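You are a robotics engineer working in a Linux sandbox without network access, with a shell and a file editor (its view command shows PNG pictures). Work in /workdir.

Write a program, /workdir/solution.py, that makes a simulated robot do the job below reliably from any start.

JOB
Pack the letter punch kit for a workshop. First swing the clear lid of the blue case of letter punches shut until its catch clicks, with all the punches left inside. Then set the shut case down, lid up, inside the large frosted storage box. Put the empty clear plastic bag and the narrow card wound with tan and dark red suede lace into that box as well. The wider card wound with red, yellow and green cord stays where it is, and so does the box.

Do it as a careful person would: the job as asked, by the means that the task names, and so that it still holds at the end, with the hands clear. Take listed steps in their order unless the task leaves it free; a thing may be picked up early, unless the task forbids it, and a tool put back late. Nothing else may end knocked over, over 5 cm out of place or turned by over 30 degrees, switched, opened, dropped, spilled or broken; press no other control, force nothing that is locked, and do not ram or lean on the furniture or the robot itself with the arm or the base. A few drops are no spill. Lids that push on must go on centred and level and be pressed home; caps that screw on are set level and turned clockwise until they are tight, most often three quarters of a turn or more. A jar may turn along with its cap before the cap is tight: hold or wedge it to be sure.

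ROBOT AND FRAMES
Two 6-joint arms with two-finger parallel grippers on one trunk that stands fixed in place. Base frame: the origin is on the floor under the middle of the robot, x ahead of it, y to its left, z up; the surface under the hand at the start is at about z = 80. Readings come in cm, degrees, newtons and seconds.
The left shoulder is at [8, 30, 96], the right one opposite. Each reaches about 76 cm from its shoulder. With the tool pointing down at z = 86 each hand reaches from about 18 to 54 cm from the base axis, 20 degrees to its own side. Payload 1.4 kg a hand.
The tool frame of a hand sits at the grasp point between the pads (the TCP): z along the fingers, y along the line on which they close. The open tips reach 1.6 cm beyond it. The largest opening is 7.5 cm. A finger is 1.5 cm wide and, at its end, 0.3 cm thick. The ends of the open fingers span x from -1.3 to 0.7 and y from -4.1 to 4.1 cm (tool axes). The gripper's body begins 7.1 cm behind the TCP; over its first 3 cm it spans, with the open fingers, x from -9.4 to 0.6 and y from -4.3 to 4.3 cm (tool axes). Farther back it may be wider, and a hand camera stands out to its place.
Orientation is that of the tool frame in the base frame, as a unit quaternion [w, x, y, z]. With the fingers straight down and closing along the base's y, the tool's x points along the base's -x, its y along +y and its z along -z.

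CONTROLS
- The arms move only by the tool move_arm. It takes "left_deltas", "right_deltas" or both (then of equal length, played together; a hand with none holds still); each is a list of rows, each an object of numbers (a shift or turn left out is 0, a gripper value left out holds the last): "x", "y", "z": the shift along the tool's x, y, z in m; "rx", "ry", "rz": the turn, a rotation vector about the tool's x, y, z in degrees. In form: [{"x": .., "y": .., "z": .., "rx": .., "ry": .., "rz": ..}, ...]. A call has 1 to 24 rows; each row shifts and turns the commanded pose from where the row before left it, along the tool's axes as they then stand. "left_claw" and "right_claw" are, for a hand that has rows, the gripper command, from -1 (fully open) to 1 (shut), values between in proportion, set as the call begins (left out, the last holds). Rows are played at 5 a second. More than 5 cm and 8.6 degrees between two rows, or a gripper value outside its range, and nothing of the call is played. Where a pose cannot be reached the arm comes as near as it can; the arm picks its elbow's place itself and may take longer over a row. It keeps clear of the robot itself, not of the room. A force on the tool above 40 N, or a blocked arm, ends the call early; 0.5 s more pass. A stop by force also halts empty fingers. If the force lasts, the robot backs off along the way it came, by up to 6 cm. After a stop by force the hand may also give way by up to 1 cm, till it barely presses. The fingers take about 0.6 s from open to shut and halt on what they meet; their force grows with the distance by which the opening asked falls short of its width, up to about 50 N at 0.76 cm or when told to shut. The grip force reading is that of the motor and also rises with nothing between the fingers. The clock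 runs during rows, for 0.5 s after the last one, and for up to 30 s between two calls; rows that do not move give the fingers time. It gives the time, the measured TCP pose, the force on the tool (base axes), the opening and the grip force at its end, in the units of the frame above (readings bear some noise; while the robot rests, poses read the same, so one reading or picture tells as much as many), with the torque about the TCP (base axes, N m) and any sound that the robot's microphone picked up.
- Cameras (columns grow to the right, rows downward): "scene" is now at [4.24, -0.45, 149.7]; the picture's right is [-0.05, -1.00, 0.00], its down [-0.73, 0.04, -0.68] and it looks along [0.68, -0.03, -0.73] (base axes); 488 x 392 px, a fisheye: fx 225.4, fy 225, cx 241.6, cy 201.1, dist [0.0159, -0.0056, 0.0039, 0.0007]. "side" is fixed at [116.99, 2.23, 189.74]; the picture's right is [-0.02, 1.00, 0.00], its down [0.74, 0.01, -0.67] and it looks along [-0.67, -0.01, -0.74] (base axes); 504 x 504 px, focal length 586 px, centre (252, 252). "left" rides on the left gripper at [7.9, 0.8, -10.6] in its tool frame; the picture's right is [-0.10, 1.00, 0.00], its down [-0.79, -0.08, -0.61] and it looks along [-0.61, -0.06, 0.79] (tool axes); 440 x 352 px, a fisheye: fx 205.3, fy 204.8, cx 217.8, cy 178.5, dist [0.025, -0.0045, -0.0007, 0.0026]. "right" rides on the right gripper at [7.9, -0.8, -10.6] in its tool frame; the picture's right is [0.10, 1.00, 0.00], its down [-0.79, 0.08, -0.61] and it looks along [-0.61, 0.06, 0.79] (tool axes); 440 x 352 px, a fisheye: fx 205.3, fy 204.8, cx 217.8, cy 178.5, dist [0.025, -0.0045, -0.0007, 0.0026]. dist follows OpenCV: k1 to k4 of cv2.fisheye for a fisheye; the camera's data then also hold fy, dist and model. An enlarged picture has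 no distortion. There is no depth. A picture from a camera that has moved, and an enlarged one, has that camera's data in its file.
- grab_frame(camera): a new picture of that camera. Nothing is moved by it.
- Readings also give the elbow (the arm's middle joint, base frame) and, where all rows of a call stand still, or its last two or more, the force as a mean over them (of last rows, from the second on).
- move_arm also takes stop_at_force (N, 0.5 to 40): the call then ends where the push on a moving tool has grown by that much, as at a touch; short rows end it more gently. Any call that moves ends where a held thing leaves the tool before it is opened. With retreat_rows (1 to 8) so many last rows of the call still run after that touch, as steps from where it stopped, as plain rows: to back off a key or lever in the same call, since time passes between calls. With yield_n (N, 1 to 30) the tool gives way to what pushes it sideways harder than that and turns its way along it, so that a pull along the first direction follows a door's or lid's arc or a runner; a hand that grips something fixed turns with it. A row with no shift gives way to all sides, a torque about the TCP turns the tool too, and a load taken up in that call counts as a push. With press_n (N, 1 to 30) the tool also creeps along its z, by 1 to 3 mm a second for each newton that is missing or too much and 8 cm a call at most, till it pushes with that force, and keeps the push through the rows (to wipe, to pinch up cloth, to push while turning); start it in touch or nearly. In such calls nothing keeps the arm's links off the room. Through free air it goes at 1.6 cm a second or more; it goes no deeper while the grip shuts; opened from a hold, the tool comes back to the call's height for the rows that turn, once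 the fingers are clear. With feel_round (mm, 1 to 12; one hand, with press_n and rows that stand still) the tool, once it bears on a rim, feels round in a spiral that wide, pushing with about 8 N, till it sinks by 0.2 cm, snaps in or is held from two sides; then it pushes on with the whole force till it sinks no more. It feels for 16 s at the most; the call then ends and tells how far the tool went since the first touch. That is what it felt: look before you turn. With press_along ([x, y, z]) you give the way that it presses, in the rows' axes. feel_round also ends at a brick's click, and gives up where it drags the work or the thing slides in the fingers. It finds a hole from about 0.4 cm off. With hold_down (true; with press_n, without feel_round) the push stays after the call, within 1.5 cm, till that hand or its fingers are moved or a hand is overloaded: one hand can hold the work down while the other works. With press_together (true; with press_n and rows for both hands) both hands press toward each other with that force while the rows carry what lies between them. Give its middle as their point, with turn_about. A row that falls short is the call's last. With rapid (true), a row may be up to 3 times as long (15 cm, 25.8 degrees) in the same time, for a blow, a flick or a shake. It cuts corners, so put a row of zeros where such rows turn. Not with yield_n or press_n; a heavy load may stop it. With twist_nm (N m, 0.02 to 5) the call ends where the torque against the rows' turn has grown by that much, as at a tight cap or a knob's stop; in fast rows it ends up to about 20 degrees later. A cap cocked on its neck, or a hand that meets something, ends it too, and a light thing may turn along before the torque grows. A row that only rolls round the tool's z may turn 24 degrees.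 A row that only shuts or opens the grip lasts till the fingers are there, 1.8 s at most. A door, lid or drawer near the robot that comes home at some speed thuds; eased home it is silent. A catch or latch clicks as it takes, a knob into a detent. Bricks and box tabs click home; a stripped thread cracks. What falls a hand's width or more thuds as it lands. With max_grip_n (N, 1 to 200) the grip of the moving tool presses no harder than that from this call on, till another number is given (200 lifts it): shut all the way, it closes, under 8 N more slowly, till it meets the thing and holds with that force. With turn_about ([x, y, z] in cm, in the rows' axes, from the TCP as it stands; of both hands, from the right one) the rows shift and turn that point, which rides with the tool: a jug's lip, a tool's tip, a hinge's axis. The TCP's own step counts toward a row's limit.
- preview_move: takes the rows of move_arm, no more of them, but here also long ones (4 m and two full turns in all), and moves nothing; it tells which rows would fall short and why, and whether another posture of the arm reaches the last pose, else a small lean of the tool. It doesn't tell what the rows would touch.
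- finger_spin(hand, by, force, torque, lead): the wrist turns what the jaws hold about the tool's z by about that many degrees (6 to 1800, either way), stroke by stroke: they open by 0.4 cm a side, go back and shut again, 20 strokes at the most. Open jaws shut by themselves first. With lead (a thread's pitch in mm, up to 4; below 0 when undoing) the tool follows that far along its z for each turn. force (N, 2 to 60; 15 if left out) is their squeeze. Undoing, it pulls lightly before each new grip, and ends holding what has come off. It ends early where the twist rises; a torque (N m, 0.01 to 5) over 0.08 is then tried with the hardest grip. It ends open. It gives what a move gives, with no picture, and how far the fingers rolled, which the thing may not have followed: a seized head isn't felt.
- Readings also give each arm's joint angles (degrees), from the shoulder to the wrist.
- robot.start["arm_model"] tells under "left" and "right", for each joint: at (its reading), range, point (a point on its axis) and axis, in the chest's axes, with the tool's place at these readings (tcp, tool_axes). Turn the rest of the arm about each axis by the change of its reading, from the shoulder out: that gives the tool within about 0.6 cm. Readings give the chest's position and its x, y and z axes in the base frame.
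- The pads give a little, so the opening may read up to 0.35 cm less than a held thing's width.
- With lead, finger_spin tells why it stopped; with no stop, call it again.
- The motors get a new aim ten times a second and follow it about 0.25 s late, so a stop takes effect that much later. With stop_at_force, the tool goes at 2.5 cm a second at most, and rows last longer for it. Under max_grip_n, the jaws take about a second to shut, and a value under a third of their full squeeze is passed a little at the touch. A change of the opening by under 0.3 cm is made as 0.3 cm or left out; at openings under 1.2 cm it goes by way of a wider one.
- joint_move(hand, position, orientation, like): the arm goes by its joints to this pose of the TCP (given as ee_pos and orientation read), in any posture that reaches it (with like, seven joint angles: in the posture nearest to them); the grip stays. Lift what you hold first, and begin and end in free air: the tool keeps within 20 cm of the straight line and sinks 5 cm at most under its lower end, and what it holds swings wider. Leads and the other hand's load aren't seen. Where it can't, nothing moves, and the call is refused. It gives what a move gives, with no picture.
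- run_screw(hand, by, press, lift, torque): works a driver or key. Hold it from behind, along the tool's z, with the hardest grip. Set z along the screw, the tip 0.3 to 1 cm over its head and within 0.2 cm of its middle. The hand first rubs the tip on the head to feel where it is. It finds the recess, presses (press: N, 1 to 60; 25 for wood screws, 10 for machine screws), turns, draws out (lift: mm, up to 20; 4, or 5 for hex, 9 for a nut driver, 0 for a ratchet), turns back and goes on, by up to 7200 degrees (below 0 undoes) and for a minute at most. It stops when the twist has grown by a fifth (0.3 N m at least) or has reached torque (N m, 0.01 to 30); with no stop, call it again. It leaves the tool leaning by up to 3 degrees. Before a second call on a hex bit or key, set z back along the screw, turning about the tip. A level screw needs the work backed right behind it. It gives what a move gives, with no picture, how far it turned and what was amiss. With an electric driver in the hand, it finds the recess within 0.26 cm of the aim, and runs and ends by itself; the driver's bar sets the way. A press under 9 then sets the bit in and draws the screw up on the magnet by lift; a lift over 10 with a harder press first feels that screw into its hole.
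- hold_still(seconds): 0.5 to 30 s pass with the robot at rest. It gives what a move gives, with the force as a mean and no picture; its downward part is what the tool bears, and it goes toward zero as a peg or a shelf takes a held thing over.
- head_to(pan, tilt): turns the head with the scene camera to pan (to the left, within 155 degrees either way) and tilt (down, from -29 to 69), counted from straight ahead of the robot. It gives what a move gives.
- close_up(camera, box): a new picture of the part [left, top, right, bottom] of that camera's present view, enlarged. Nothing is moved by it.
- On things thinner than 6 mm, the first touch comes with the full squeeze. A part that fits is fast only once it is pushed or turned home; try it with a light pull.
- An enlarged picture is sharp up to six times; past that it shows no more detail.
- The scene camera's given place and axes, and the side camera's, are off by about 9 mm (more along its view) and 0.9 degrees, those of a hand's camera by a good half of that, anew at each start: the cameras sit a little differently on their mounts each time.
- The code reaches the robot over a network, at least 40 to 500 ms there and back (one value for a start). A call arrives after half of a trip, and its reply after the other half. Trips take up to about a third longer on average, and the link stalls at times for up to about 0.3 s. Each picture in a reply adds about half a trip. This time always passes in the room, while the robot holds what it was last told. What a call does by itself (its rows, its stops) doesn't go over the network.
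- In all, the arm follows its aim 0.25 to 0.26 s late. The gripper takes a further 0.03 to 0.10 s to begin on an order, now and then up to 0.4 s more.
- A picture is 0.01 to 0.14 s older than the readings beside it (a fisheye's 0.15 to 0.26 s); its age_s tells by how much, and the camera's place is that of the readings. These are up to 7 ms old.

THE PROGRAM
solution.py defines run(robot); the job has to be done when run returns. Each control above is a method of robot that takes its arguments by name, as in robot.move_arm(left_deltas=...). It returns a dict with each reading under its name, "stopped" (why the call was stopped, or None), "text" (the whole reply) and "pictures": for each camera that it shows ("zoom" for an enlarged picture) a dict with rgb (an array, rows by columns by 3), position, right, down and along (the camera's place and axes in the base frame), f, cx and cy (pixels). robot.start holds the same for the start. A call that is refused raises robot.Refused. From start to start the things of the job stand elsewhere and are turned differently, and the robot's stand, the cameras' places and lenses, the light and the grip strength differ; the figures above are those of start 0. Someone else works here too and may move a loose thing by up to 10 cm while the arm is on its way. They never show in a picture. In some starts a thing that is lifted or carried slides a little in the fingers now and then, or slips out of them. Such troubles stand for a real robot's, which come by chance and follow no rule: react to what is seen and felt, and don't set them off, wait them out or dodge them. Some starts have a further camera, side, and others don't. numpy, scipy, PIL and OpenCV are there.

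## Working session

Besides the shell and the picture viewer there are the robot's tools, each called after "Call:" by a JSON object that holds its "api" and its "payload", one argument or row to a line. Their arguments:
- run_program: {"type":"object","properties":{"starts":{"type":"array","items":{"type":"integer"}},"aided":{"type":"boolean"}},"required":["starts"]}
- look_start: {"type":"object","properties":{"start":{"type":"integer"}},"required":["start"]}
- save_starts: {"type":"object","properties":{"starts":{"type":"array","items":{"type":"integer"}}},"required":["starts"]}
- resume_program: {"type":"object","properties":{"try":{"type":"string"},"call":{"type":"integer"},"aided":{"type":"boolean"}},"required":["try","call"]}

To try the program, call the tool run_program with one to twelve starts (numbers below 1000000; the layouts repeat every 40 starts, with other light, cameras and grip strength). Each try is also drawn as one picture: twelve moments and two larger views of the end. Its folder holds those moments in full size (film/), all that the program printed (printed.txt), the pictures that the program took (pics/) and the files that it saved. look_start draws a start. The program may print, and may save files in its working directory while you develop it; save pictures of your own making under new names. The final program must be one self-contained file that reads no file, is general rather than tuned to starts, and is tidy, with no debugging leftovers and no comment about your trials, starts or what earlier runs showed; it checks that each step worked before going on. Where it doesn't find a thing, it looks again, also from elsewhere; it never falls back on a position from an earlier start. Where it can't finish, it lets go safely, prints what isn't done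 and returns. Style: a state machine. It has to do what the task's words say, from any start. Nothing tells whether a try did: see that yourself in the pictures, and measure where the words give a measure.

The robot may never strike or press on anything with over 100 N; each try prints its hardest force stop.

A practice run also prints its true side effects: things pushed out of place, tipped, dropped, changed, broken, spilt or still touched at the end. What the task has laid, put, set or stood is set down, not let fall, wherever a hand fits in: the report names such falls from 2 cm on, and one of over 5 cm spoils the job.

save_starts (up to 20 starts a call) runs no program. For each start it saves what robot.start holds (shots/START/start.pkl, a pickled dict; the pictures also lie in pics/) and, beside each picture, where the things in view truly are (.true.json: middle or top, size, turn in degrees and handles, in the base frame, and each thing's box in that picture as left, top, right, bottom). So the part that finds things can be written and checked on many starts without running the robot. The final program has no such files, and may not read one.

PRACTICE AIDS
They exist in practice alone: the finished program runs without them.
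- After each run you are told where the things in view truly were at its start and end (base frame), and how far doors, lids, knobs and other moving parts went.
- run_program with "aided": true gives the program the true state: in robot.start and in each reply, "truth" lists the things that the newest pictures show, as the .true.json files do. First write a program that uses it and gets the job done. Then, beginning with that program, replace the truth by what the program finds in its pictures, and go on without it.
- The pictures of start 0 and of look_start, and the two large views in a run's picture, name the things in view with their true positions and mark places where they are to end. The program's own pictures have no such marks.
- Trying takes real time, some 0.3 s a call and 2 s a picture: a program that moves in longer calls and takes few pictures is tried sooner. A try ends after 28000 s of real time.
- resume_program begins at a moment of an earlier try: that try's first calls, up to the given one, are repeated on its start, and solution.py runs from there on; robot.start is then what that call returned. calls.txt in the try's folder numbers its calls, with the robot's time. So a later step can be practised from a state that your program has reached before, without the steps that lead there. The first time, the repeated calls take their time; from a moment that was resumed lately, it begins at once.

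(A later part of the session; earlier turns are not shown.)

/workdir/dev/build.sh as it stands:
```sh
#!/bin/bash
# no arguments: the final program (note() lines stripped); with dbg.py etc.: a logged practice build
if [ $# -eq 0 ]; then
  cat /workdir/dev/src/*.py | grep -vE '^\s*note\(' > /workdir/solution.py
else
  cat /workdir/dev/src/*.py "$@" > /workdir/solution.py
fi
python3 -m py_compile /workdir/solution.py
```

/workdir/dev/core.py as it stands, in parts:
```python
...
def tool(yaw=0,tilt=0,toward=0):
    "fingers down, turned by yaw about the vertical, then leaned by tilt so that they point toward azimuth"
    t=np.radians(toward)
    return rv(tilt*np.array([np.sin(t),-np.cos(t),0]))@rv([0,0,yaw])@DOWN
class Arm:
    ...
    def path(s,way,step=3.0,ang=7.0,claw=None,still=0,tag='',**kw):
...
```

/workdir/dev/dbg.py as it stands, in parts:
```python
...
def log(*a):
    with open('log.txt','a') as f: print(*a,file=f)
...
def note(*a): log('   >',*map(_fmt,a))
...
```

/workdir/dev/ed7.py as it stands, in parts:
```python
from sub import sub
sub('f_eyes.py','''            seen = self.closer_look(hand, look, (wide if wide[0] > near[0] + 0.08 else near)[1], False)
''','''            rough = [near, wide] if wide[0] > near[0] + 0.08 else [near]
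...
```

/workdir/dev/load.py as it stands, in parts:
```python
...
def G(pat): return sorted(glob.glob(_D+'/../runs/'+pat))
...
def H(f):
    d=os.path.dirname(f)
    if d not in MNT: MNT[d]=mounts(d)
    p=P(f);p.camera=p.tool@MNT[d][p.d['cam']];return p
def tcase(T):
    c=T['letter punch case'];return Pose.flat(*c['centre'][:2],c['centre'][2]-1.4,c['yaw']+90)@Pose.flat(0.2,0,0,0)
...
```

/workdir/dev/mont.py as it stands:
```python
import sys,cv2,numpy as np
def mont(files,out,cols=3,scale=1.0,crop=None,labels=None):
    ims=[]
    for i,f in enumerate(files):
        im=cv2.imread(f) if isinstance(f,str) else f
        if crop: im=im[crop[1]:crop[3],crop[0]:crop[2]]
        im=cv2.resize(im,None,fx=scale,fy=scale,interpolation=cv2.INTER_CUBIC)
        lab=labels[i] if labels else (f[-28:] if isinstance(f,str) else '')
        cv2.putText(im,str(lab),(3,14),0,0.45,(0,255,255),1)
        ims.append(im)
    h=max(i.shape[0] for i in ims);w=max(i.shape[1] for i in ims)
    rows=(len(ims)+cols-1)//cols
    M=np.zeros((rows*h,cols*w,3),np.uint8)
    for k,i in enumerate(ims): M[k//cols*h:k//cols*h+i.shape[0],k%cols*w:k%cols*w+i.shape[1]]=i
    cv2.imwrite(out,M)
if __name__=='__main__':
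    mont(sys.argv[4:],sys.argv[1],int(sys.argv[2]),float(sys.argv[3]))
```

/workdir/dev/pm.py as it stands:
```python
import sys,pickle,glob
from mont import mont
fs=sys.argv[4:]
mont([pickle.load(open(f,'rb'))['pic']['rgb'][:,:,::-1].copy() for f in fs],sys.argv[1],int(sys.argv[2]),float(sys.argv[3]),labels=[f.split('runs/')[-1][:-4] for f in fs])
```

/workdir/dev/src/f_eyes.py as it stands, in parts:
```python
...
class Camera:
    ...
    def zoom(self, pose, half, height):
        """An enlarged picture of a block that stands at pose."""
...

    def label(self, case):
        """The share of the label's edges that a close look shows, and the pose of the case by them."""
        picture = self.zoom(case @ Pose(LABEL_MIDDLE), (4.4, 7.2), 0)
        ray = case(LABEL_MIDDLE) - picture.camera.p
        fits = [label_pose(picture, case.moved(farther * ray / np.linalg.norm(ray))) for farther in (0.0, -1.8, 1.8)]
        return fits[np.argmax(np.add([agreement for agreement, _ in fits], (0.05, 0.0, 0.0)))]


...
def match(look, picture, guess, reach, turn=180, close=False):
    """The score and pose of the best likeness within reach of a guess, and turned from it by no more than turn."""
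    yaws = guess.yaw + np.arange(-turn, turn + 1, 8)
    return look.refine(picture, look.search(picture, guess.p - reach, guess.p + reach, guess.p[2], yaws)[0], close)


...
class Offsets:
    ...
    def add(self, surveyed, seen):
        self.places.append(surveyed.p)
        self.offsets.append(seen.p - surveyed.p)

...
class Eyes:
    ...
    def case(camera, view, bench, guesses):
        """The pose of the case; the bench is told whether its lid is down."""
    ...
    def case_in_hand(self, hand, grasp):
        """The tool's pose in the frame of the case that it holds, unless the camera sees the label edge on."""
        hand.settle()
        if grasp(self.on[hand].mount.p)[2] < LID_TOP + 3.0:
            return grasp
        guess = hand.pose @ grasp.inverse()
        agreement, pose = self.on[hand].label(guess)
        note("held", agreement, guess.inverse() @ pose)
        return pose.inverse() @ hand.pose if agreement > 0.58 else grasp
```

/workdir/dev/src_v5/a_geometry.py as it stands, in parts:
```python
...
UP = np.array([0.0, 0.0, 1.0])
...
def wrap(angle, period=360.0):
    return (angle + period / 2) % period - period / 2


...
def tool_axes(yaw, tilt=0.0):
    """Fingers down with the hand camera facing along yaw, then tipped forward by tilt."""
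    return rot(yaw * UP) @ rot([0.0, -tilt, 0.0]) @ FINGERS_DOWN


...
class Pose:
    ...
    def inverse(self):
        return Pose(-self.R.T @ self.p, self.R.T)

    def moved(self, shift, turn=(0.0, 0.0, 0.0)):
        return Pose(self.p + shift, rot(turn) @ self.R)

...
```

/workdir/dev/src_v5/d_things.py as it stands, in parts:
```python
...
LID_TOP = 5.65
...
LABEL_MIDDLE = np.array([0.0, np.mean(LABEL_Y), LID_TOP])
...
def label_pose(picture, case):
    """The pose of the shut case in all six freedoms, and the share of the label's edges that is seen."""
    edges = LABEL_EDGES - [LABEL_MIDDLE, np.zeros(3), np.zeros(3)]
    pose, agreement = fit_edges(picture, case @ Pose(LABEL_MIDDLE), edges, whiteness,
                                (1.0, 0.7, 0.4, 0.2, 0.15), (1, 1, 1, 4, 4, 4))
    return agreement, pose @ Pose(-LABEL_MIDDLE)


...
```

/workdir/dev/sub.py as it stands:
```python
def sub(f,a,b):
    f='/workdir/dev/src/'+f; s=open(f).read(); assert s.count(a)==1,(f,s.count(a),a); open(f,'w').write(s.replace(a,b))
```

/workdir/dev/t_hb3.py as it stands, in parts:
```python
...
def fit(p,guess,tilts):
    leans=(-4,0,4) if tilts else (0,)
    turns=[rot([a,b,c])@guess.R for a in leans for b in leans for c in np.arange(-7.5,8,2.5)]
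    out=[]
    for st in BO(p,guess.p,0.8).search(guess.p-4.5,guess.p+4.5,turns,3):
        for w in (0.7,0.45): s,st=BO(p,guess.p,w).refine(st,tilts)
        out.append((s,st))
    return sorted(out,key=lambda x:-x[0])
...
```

View /workdir/view/a.png

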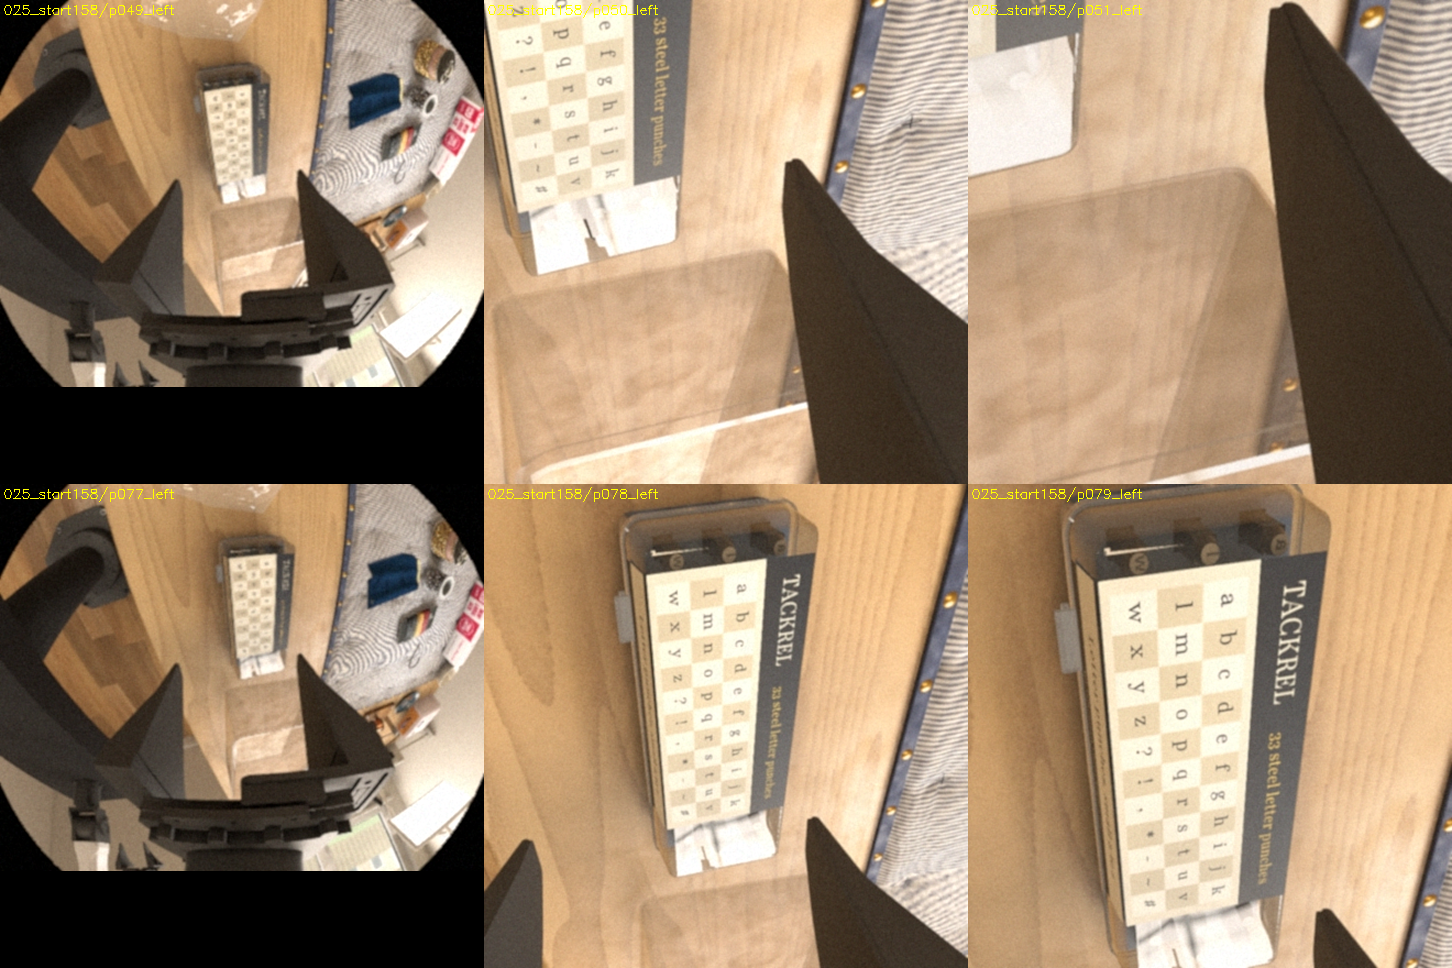

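```bash
cd /workdir/dev; R=../runs/026_start174; python3 pm.py ../view/a.png 3 1.0 $R/p120_left.pkl $R/p124_left.pkl $R/p128_left.pkl $R/p111_left.pkl $R/p142_left.pkl; cd ..; for d in runs/02[1-6]_*; do grep -h "> held" $d/log.txt | awk -v d=${d#runs/} '{ if ($3<0.7) print d, $0}'; done | cut -c1-100; cat runs/02[1-6]_*/log.txt | grep -c "> held"
```

```text
021_start112    > held 0.64 <-0.06 -0.51 0.05 y-0.2 t[-0.5  0.7]>
021_start112    > held 0.66 <0.02 0.02 -0.01 y0.1 t[ 0.1 -0.1]>
021_start113    > held 0.66 <0.00 -0.21 -0.06 y-0.0 t[0.7 0.5]>
021_start113    > held 0.67 <-0.00 -0.02 -0.01 y-0.0>
021_start114    > held 0.67 <0.01 -0.35 -0.15 y-0.1 t[0.  0.3]>
021_start115    > held 0.68 <-0.08 -0.21 0.01 y-0.3 t[0.6 0.7]>
021_start115    > held 0.55 <0.13 0.18 -0.02 y0.6 t[ 3.1 -1.6]>
021_start115    > held 0.54 <0.12 0.20 -0.03 y0.6 t[ 3.2 -1.5]>
021_start117    > held 0.67 <-0.15 -0.19 -0.03 y-0.5 t[-1.1  1.7]>
021_start117    > held 0.58 <0.14 -0.23 -0.03 y0.4 t[-4.4 -1.5]>
021_start118    > held 0.67 <0.01 -0.08 -0.15 y0.1 t[0.6 0.3]>
021_start118    > held 0.67 <0.00 0.01 -0.00 y0.0 t[ 0.1 -0. ]>
021_start119    > held 0.66 <0.00 -0.09 -0.10 y-0.1 t[0.9 0.3]>
021_start119    > held 0.65 <0.00 0.01 -0.00 y-0.0 t[0.1 0. ]>
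021_start119    > held 0.67 <0.01 -0.00 0.00 y0.1 t[ 0.1 -0.1]>
021_start120    > held 0.58 <0.04 -0.01 0.04 y0.1 t[-0.6 -0.6]>
021_start120    > held 0.68 <-0.05 -0.02 -0.02 y-0.1 t[-0.1  0.5]>
021_start120    > held 0.68 <0.00 0.02 -0.01 y0.0 t[0.1 0. ]>
021_start120    > held 0.57 <-0.28 0.05 0.06 y-1.6 t[-1.   2.4]>
021_start120    > held 0.65 <-0.06 0.22 -0.09 y-0.3 t[0.4 1.1]>
021_start121    > held 0.55 <-0.07 0.14 -0.15 y0.2 t[0.3 1. ]>
021_start121    > held 0.64 <-0.09 0.10 -0.16 y-0.1 t[0.  1.1]>
021_start121    > held 0.68 <0.01 -0.02 0.01 y0.0 t[-0.2 -0.1]>
021_start121    > held 0.67 <-0.10 -0.11 -0.03 y-0.4 t[-1.6  1.1]>
021_start121    > held 0.60 <0.05 0.01 -0.00 y0.2 t[ 0.  -0.5]>
021_start121    > held 0.69 <-0.05 0.02 -0.02 y-0.1 t[0.1 0.6]>
022_start112    > held 0.64 <-0.07 -0.42 -0.03 y-0.7 t[-0.9  0.7]>
022_start117    > held 0.65 <-0.02 -0.15 -0.23 y-0.4 t[-3.3 -0.2]>
022_start117    > held 0.43 <-0.67 -1.97 -0.33 y-3.8 t[-15.1   7.2]>
022_start117    > held 0.50 <-0.43 -1.77 -0.70 y-2.1 t[-11.8   5.8]>
022_start117    > held 0.55 <-0.49 -1.72 -0.71 y-2.4 t[-11.6   6.3]>
022_start119    > held 0.64 <-0.03 -0.14 -0.11 y-0.0 t[1.  0.9]>
022_start119    > held 0.66 <0.00 0.01 0.00 y0.0 t[ 0.1 -0. ]>
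022_start119    > held 0.67 <0.01 -0.02 0.00 y0.1 t[-0.  -0.1]>
022_start124    > held 0.55 <0.16 -0.92 -2.12 y-0.3 t[-0.  -1.9]>
022_start124    > held 0.37 <-0.57 -2.49 -1.48 y-2.9 t[-5.9  3.8]>
022_start124    > held 0.36 <-0.62 -1.90 -1.50 y-2.5 t[-8.3  5.1]>
022_start124    > held 0.33 <-0.76 -1.76 -1.17 y-4.2 t[-8.2  4.7]>
022_start124    > held 0.67 <0.06 0.11 -2.34 y-0.0 t[ 2.5 -0.4]>
022_start124    > held 0.50 <-0.05 1.13 -0.12 y0.4 t[4.3 1.2]>
022_start124    > held 0.58 <-0.07 1.14 -0.12 y0.5 t[4.6 1.3]>
022_start124    > held 0.67 <0.03 -0.96 0.00 y0.0 t[ 0.2 -0.5]>
022_start125    > held 0.62 <-0.03 0.09 -0.03 y-0.2 t[0.  0.7]>
022_start125    > held 0.66 <-0.02 0.03 -0.01 y-0.0 t[0.1 0.2]>
022_start125    > held 0.66 <-0.06 0.07 -0.06 y-0.4 t[0.1 0.8]>
022_start125    > held 0.64 <0.01 0.01 -0.02 y0.0 t[ 0.2 -0.2]>
022_start125    > held 0.56 <0.00 -0.01 0.00 y-0.0 t[-0.1 -0. ]>
022_start126    > held 0.66 <-0.05 -0.08 -0.06 y-0.1 t[-0.1  1.1]>
022_start127    > held 0.67 <-0.13 -0.37 -0.19 y-0.0 t[-0.7  2.2]>
022_start127    > held 0.63 <-0.02 0.00 -0.00 y-0.0 t[-0.   0.4]>
022_start127    > held 0.68 <0.01 -0.01 -0.00 y-0.0 t[-0.1 -0. ]>
022_start128    > held 0.62 <-0.06 -0.18 -0.01 y0.1 t[0.3 0.7]>
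022_start128    > held 0.53 <0.04 0.41 0.14 y0.2 t[ 3.4 -0.6]>
022_start128    > held 0.60 <0.16 -0.07 0.09 y-0.2 t[-0.1 -1.7]>
022_start129    > held 0.66 <-0.06 -0.30 -0.09 y0.1 t[0.2 1.2]>
022_start129    > held 0.66 <0.00 0.00 -0.00 y-0.0 t[ 0.1 -0. ]>
022_start131    > held 0.67 <-0.02 -0.20 -0.03 y-0.4 t[ 0.8 -0.1]>
022_start131    > held 0.69 <0.02 0.00 0.01 y0.0 t[ 0.2 -0.2]>
023_start119    > held 0.65 <-0.01 -0.12 -0.14 y0.2 t[1.4 0.8]>
023_start119    > held 0.56 <0.07 -0.02 0.04 y-0.1 t[ 0.4 -0.9]>
023_start119    > held 0.54 <0.06 -0.03 0.03 y0.0 t[ 0.5 -0.8]>
023_start127    > held 0.64 <-0.16 -0.35 -0.15 y-0.1 t[-0.4  2.8]>
023_start127    > held 0.64 <-0.01 0.01 0.00 y0.0 t[-0.   0.3]>
023_start127    > held 0.67 <-0.01 -0.01 0.00 y-0.0 t[-0.1  0.1]>
023_start127    > held 0.50 <-0.16 -0.06 0.07 y-1.1 t[-2.9  1.4]>
023_start127    > held 0.54 <-0.03 0.02 -0.16 y-0.1 t[-3.4  0.6]>
023_start127    > held 0.69 <-0.09 0.04 -0.19 y-0.2 t[-3.2  1.2]>
023_start132    > held 0.58 <-0.03 -0.08 -0.07 y0.4 t[-0.1  1. ]>
023_start132    > held 0.61 <-0.06 0.02 -0.12 y-0.2 t[0.5 1.4]>
023_start133    > held 0.62 <-0.09 -0.10 -0.16 y0.1 t[-0.8  1.1]>
023_start133    > held 0.67 <-0.12 -0.17 -0.03 y-0.1 t[-1.1  1.1]>
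023_start133    > held 0.68 <0.04 -0.23 -0.17 y0.3 t[-4.4 -0.4]>
023_start133    > held 0.62 <0.01 -0.00 -0.00 y0.0 t[-0.  -0.1]>
023_start134    > held 0.68 <-0.12 0.11 -0.21 y-0.1 t[-0.6  1.8]>
023_start134    > held 0.64 <-0.06 0.01 0.02 y0.1 t[-0.2  0.9]>
023_start134    > held 0.69 <-0.03 -0.02 -0.02 y-0.1 t[-0.1  0.3]>
023_start135    > held 0.50 <-0.24 -0.04 -0.03 y0.2 t[-0.4 -0.1]>
023_start135    > held 0.60 <-0.14 0.11 0.03 y-0.5 t[ 1. -1.]>
023_start135    > held 0.55 <-0.07 0.03 -0.03 y0.5 t[0.1 0.6]>
023_start136    > held 0.60 <-0.13 -0.10 -0.13 y-0.1 t[-0.3  1.4]>
023_start136    > held 0.63 <-0.01 0.02 -0.01 y0.1 t[0.1 0.3]>
023_start136    > held 0.67 <0.02 -0.01 0.01 y0.1 t[-0.1 -0.1]>
023_start137    > held 0.57 <-0.10 -0.08 0.04 y-1.0 t[-1.3  0.7]>
023_start137    > held 0.64 <-0.02 0.03 -0.05 y-0.4 t[-0.4  0.2]>
023_start137    > held 0.60 <-0.00 0.01 -0.00 y-0.0 t[-0.  0.]>
023_start140    > held 0.65 <-0.05 0.02 -0.01 y0.0 t[0.2 1.2]>
023_start140    > held 0.66 <0.01 -0.01 -0.00 y-0.0 t[ 0.  -0.1]>
023_start140    > held 0.65 <-0.00 0.00 -0.00 y0.0 t[0.1 0. ]>
024_start135    > held 0.64 <-0.01 0.00 -0.03 y0.0 t[0.8 0.1]>
024_start135    > held 0.66 <0.07 0.14 0.00 y-0.2 t[ 2.5 -0.4]>
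024_start135    > held 0.64 <0.03 -0.02 0.02 y0.0 t[-0.1 -0.3]>
024_start142    > held 0.64 <-0.11 0.18 -0.03 y-0.2 t[-0.5  1.9]>
024_start142    > held 0.66 <0.04 0.01 0.03 y-0.1 t[ 0.2 -0.5]>
024_start143    > held 0.69 <0.03 -0.25 0.05 y0.2 t[-0.4  0.2]>
024_start143    > held 0.61 <0.00 -0.21 0.06 y-0.0 t[-1.5 -0.1]>
024_start144    > held 0.64 <0.03 -0.13 -0.04 y0.0 t[ 0.9 -0.1]>
024_start144    > held 0.64 <-0.00 0.00 0.00 y0.0 t[0.1 0. ]>
024_start144    > held 0.65 <0.01 -0.03 0.00 y0.0 t[-0.1 -0.1]>
024_start148    > held 0.65 <-0.02 0.08 -0.08 y-0.1 t[0.4 0.7]>
024_start148    > held 0.57 <0.25 -0.56 0.27 y0.8 t[-0.7  0. ]>
024_start148    > held 0.67 <0.05 0.03 0.03 y-0.2 t[ 0.4 -0.6]>
024_start149    > held 0.66 <-0.05 -0.01 -0.11 y0.2 t[-0.2  1.3]>
024_start149    > held 0.66 <-0.00 0.00 -0.00 y-0.1 t[0. 0.]>
024_start151    > held 0.66 <-0.08 0.37 -0.17 y0.5 t[3.8 1.6]>
024_start151    > held 0.67 <-0.01 0.01 -0.00 y0.1 t[0.  0.1]>
024_start151    > held 0.67 <0.01 -0.01 -0.00 y-0.0 t[ 0.  -0.1]>
024_start152    > held 0.66 <0.01 -0.02 0.00 y0.0 t[-0.  -0.2]>
024_start152    > held 0.64 <0.00 0.00 -0.00 y0.0 t[ 0. -0.]>
025_start155    > held 0.63 <-0.14 -0.02 -0.12 y0.1 t[4.1 2.3]>
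025_start155    > held 0.52 <0.40 0.39 0.25 y-1.3 t[ 5.2 -3.9]>
025_start155    > held 0.54 <0.08 0.48 0.12 y0.4 t[ 5.3 -0.9]>
025_start156    > held 0.67 <-0.04 0.06 -0.07 y-0.0 t[1.1 0.8]>
025_start156    > held 0.60 <0.05 -0.03 0.02 y-0.0 t[ 0.1 -0.6]>
025_start156    > held 0.65 <0.01 -0.02 0.01 y0.0 t[-0.  -0.1]>
025_start157    > held 0.58 <-0.10 -0.10 -0.07 y-0.1 t[-0.3  1.3]>
025_start157    > held 0.67 <-0.05 0.01 -0.03 y-0.0 t[0.  0.7]>
025_start157    > held 0.67 <0.01 0.00 0.00 y0.0 t[-0.  -0.1]>
025_start158    > held 0.64 <-0.08 -0.25 -0.10 y0.2 t[0.4 1.9]>
025_start158    > held 0.67 <-0.00 0.00 -0.01 y-0.0 t[0.1 0.1]>
025_start158    > held 0.64 <0.01 -0.01 0.00 y0.0 t[ 0.  -0.1]>
025_start159    > held 0.64 <-0.12 -0.10 -0.13 y0.0 t[-0.3  1.6]>
025_start159    > held 0.67 <-0.04 -0.04 0.02 y-0.2 t[-0.3  0.5]>
025_start159    > held 0.67 <0.02 -0.02 0.00 y0.1 t[-0.1 -0.1]>
025_start159    > held 0.67 <-0.07 0.09 -0.05 y-0.2 t[-1.9  0.9]>
025_start159    > held 0.57 <0.06 0.03 0.01 y0.1 t[ 0.  -0.6]>
025_start160    > held 0.58 <-0.03 0.07 -0.04 y-0.0 t[-0.2  0.1]>
025_start160    > held 0.67 <-0.01 -0.01 0.00 y-0.0 t[-0.1  0.3]>
025_start160    > held 0.69 <-0.00 -0.00 -0.01 y-0.0 t[-0.  0.]>
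025_start160    > held 0.67 <-0.10 0.12 -0.08 y-0.1 t[0.  1.3]>
025_start160    > held 0.68 <0.02 0.02 -0.00 y0.0 t[ 0.1 -0.3]>
025_start161    > held 0.63 <-0.15 0.23 -0.22 y-0.3 t[0.7 2.5]>
025_start161    > held 0.65 <-0.06 -0.03 0.01 y-0.1 t[-0.3  0.8]>
025_start164    > held 0.65 <-0.07 0.02 -0.09 y0.0 t[-1.   1.8]>
025_start164    > held 0.65 <-0.01 -0.02 -0.01 y-0.0 t[-0.2  0.1]>
026_start137    > held 0.66 <-0.18 -0.14 -0.13 y-0.2 t[-3.4  2.5]>
026_start137    > held 0.68 <0.00 -0.02 0.00 y-0.0 t[-0.1 -0.1]>
026_start158    > held 0.65 <-0.06 -0.14 -0.07 y0.2 t[0.1 1.2]>
026_start158    > held 0.66 <0.00 -0.00 -0.00 y-0.0 t[-0. -0.]>
026_start158    > held 0.66 <0.00 0.00 0.01 y0.1 t[ 0.  -0.1]>
026_start165    > held 0.69 <-0.07 -0.02 -0.07 y0.0 t[1.8 1.6]>
026_start165    > held 0.67 <-0.02 0.15 -0.06 y0.2 t[2.6 0.1]>
026_start166    > held 0.65 <-0.06 -0.10 -0.02 y0.1 t[-0.1  1.4]>
026_start166    > held 0.68 <-0.07 0.25 -0.12 y0.4 t[4.9 1.3]>
026_start166    > held 0.65 <0.01 0.01 0.00 y0.1 t[ 0.1 -0.1]>
026_start167    > held 0.60 <-0.13 -0.36 -0.11 y-0.3 t[-1.1  1.7]>
026_start167    > held 0.58 <-0.08 -0.09 -0.01 y-0.6 t[-1.7  0.6]>
026_start167    > held 0.57 <0.07 0.12 -0.04 y0.4 t[ 0.6 -0.5]>
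026_start167    > held 0.66 <0.04 0.13 -0.06 y0.4 t[ 0.6 -0.1]>
026_start168    > held 0.56 <0.10 -0.20 0.07 y-0.1 t[-1. -1.]>
026_start168    > held 0.62 <0.13 -0.25 0.09 y-0.3 t[-1.1 -1.2]>
026_start169    > held 0.68 <-0.08 -0.34 -0.08 y0.1 t[0.5 1.6]>
026_start171    > held 0.56 <0.00 -0.21 -0.02 y0.0 t[1.2 0.4]>
026_start171    > held 0.59 <0.00 -0.04 -0.15 y-0.1 t[ 7.7 -0.6]>
026_start171    > held 0.63 <0.06 0.01 0.01 y0.1 t[ 0.1 -0.6]>
026_start173    > held 0.57 <-0.04 -0.15 -0.11 y-0.0 t[-0.3  0.4]>
026_start173    > held 0.65 <-0.05 -0.14 -0.13 y-0.1 t[-0.4  0.6]>
026_start173    > held 0.56 <-0.12 -0.27 0.03 y-0.9 t[-1.3  1. ]>
026_start173    > held 0.67 <-0.05 -0.10 -0.06 y-0.4 t[-0.2  0.6]>
026_start174    > held 0.34 <-0.81 0.83 0.20 y-0.2 t[-0.1  6.2]>
026_start174    > held 0.45 <-1.78 -1.30 -1.10 y-2.2 t[-5.2 17.8]>
026_start174    > held 0.39 <-0.41 -0.76 -0.21 y0.0 t[-5.2  3. ]>
026_start174    > held 0.43 <-1.63 -3.13 -1.76 y-2.8 t[-6.1 15.7]>
026_start174    > held 0.36 <-1.31 -4.31 -1.38 y-3.6 t[-12.4  12.1]>
026_start174    > held 0.43 <-0.17 1.80 0.70 y0.3 t[-0.2 -0.3]>
213
```

View /workdir/view/a.png

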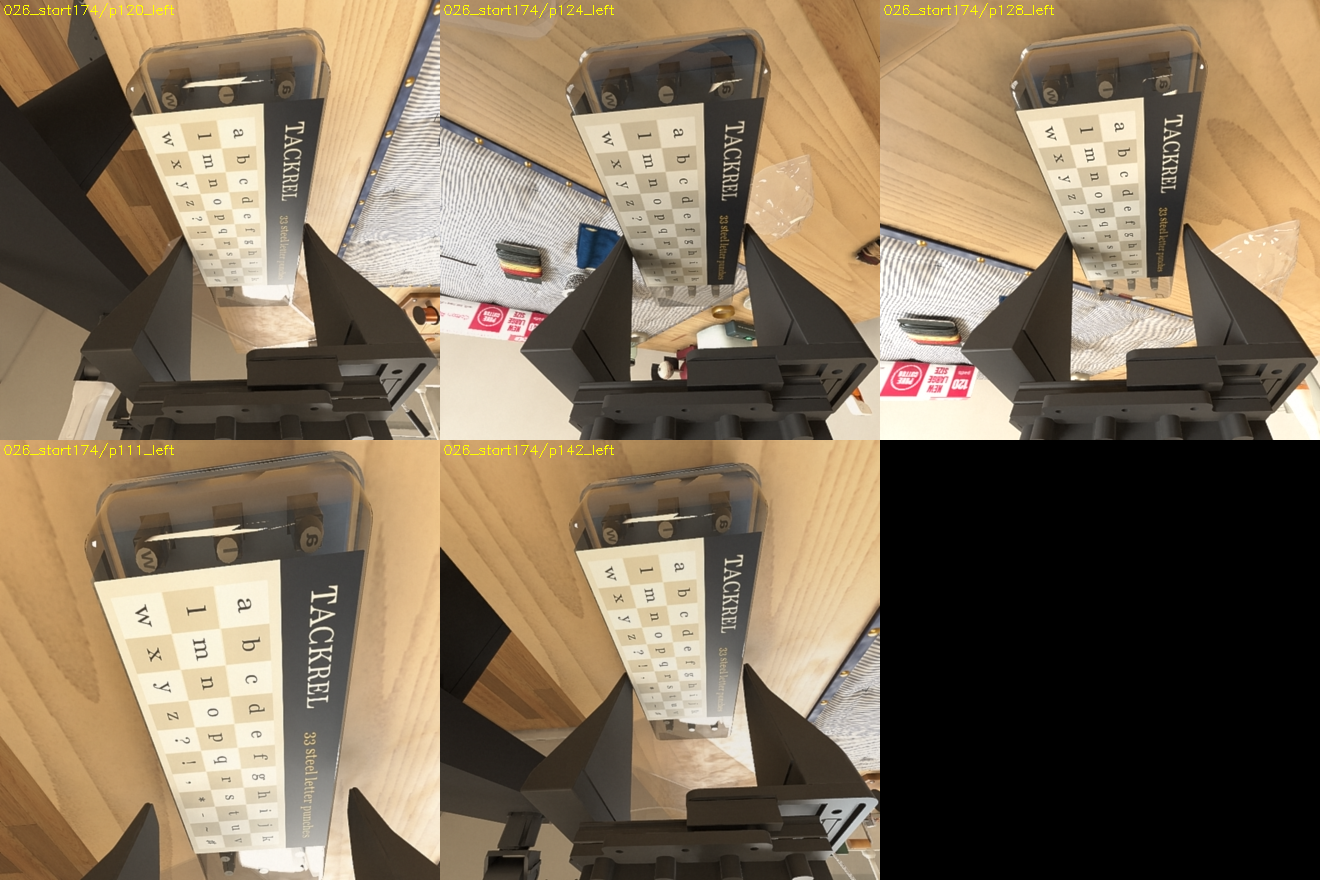

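```bash
cd /workdir/dev; cat > t_slid.py <<'E'
from load import *
import re,sys
from multiprocessing import Pool
def items(d):
    out=[];tilt=g=None;last=None
    for l in open(d+'/log.txt'):
        m=re.match(r'== APPROACH case (\w+) .*tilt (-?\d+)',l)
        if m: side,tilt=m[1],float(m[2])
        m=re.match(r'\s+> grasped \[(.*)\]',l)
        if m: g=np.array(m[1].split(),float); first=True
        m=re.match(r'\[(\d+)\] pic (\w+)',l)
        if m: last=f'{d}/p{int(m[1]):03d}_{m[2]}.pkl'
        m=re.match(r'\s+> held (\S+)',l)
        if m: out.append((last,tilt,g,float(m[1]),first)); first=False
    return out
def job(it):
    f,tilt,g,a0,first=it
    if not os.path.exists(f): return None
    p=H(f)
    if 'letter punch case' not in p.T: return None
    tc=tcase(p.T)
    gs=[Pose(np.r_[0,g[1:]],tool_axes(y,tilt)) for y in (90,-90)]
    grasp=min(gs,key=lambda G:abs(wrap((p.tool@G.inverse()).yaw-tc.yaw)))
    guess=p.tool@grasp.inverse()
    res=[]
    for dz in (0,1.2,2.4,3.6):
        a,pose=label_pose(p,guess@Pose(-dz*UP))
        res.append((round(a,2),round((guess.inverse()@pose).p[2],1),round((guess.inverse()@pose).p[1],1),round((guess.inverse()@pose).slope)))
    return p.name,tilt,a0,round((guess.inverse()@tc).p[2],1),res,first
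if __name__=='__main__':
    its=[i for d in G('02[2-6]_*') if os.path.exists(d+'/log.txt') for i in items(d)]
    R=[r for r in Pool(2).map(job,its,8) if r]
    pickle.dump(R,open('/tmp/slid.pkl','wb'))
    for r in R:
        best=max(r[4]); 
        if best[1]<-0.7 or r[3]<-1.5 or best[0]<0.55: print(r[0][4:],*r[1:4],[tuple(map(float,x)) for x in r[4]])
    print(len(R))
E
time python3 t_slid.py
```

```text
start117/p131_right 20.0 0.43 -1.2 [(0.43, -0.3, -2.0, 17.0), (0.69, -0.9, -0.8, 13.0), (0.69, -0.9, -0.8, 13.0), (0.69, -0.9, -0.8, 13.0)]
start117/p135_right 20.0 0.5 -1.0 [(0.51, -0.7, -1.7, 13.0), (0.6, -0.9, -0.9, 13.0), (0.6, -0.9, -0.8, 13.0), (0.6, -0.9, -0.8, 13.0)]
start117/p139_right 20.0 0.55 -0.8 [(0.55, -0.7, -1.7, 13.0), (0.68, -0.9, -0.8, 13.0), (0.68, -0.9, -0.8, 13.0), (0.68, -0.9, -0.8, 13.0)]
start124/p071_left 15.0 0.55 -2.4 [(0.55, -2.1, -0.9, 2.0), (0.72, -2.2, 0.0, 2.0), (0.73, -2.2, 0.0, 2.0), (0.73, -2.2, 0.0, 2.0)]
start124/p074_left 15.0 0.37 -2.4 [(0.39, -1.5, -2.4, 7.0), (0.84, -2.2, 0.0, 1.0), (0.83, -2.2, 0.0, 1.0), (0.84, -2.2, 0.0, 1.0)]
start124/p078_left 15.0 0.36 -2.4 [(0.36, -1.5, -1.9, 10.0), (0.52, -1.9, -0.5, 4.0), (0.85, -2.2, 0.0, 1.0), (0.85, -2.2, 0.0, 1.0)]
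start124/p087_left 15.0 0.33 -2.5 [(0.36, -1.4, -2.8, 8.0), (0.87, -2.2, -0.0, 1.0), (0.87, -2.2, -0.0, 1.0), (0.87, -2.2, -0.0, 1.0)]
start124/p090_left 15.0 0.67 -2.7 [(0.66, -2.3, 0.1, 2.0), (0.68, -2.3, 0.1, 2.0), (0.78, -2.4, 0.2, 3.0), (0.68, -2.4, 0.1, 3.0)]
start124/p094_left 15.0 0.88 -2.6 [(0.76, -2.3, 0.1, 3.0), (0.84, -2.3, 0.2, 3.0), (0.88, -2.4, 0.2, 3.0), (0.76, -2.3, 0.1, 3.0)]
start128/p086_right 5.0 0.53 -0.1 [(0.53, 0.1, 0.2, 4.0), (0.37, -0.4, -1.0, 8.0), (0.47, -2.5, 0.3, 3.0), (0.42, -2.4, -2.1, 7.0)]
start127/p175_right 25.0 0.5 -0.9 [(0.5, 0.1, -0.1, 3.0), (0.5, 0.1, -0.1, 3.0), (0.43, -2.6, -0.3, 4.0), (0.38, -3.2, 0.3, 5.0)]
start127/p179_right 25.0 0.54 -0.5 [(0.53, -0.2, 0.0, 3.0), (0.54, -0.2, 0.0, 3.0), (0.43, -2.4, -0.4, 6.0), (0.31, -3.2, 0.7, 6.0)]
start132/p101_right 5.0 0.61 -0.2 [(0.45, 0.1, 0.7, 7.0), (0.46, -0.4, -0.6, 6.0), (0.47, -2.2, 0.2, 4.0), (0.36, -2.3, -2.2, 17.0)]
start135/p105_right 5.0 0.5 1.1 [(0.51, 1.3, -0.1, 0.0), (0.34, -1.6, -0.1, 15.0), (0.33, -0.9, -2.2, 18.0), (0.27, -3.2, -0.6, 5.0)]
start135/p114_right 5.0 0.55 1.3 [(0.49, 1.3, -0.1, 0.0), (0.47, -0.7, 0.1, 2.0), (0.33, -1.0, -2.4, 17.0), (0.32, -2.7, -1.1, 5.0)]
start174/p120_left 15.0 0.34 -3.4 [(0.32, 0.2, 0.8, 6.0), (0.55, -3.2, -0.7, 1.0), (0.79, -3.2, 0.2, 1.0), (0.78, -3.2, 0.2, 1.0)]
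start174/p124_left 15.0 0.45 -3.4 [(0.46, -1.1, -1.4, 19.0), (0.37, -2.5, -1.3, 8.0), (0.79, -3.2, 0.2, 1.0), (0.79, -3.2, 0.2, 1.0)]
start174/p128_left 15.0 0.39 -3.9 [(0.38, -0.2, -0.8, 5.0), (0.36, -3.0, -1.6, 10.0), (0.5, -3.1, -0.5, 9.0), (0.82, -3.8, 0.3, 1.0)]
start174/p135_left 15.0 0.43 -4.0 [(0.29, -0.4, -0.8, 8.0), (0.33, -2.4, -1.6, 13.0), (0.8, -3.7, 0.3, 1.0), (0.79, -3.8, 0.3, 1.0)]
start174/p138_left 15.0 0.36 -4.1 [(0.31, 0.3, 1.4, 5.0), (0.53, -3.6, -0.8, 2.0), (0.78, -3.7, 0.2, 1.0), (0.79, -3.8, 0.3, 1.0)]
start174/p142_left 15.0 0.43 -4.0 [(0.35, 0.3, 1.2, 4.0), (0.45, -3.2, -1.2, 6.0), (0.74, -3.6, 0.2, 1.0), (0.8, -3.7, 0.3, 0.0)]
180
real	0m34.184s
user	1m5.505s
sys	0m0.382s
```

```bash
cd /workdir/dev; cat > ed8.py <<'E'
from sub import sub
sub('f_eyes.py','''    def label(self, case):
        """The share of the label's edges that a close look shows, and the pose of the case by them."""
        picture = self.zoom(case @ Pose(LABEL_MIDDLE), (4.4, 7.2), 0)
        ray = case(LABEL_MIDDLE) - picture.camera.p
        fits = [label_pose(picture, case.moved(farther * ray / np.linalg.norm(ray))) for farther in (0.0, -1.8, 1.8)]
        return fits[np.argmax(np.add([agreement for agreement, _ in fits], (0.05, 0.0, 0.0)))]
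''','''    def label(self, case, slides=()):
        """The share of the label's edges that a close look shows, and the pose of the case by them.

        The case may be nearer or farther than it is thought to be, or lower by one of the slides.
        """
        picture = self.zoom(case @ Pose(LABEL_MIDDLE), (4.4, 7.2), -max(slides, default=0.0))
        ray = case(LABEL_MIDDLE) - picture.camera.p
        shifts = [farther * ray / np.linalg.norm(ray) for farther in (0.0, -1.8, 1.8)]
        shifts += [-slide * case.R[:, 2] for slide in slides]
        fits = [label_pose(picture, case.moved(shift)) for shift in shifts]
        return max(fits, key=lambda fit: fit[0] + 0.05 * (fit is fits[0]))
''')
sub('f_eyes.py','''        if grasp(self.on[hand].mount.p)[2] < LID_TOP + 3.0:
            return grasp
        guess = hand.pose @ grasp.inverse()
        agreement, pose = self.on[hand].label(guess)
        note("held", agreement, guess.inverse() @ pose)
        return pose.inverse() @ hand.pose if agreement > 0.58 else grasp
''','''        agreement, case = self.on[hand].label(hand.pose @ grasp.inverse(), slides=(1.5, 3.0))
        seen = case.inverse() @ hand.pose
        edge_on = seen(self.on[hand].mount.p)[2] < LID_TOP + 3.0
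        note("held", agreement, grasp @ seen.inverse(), "edge" if edge_on else "")
        return grasp if edge_on or agreement < 0.58 + 0.03 * abs(seen.p[2] - grasp.p[2]) else seen
''')
E
python3 ed8.py; ./build.sh dbg.py
```

```text
(no output)
```

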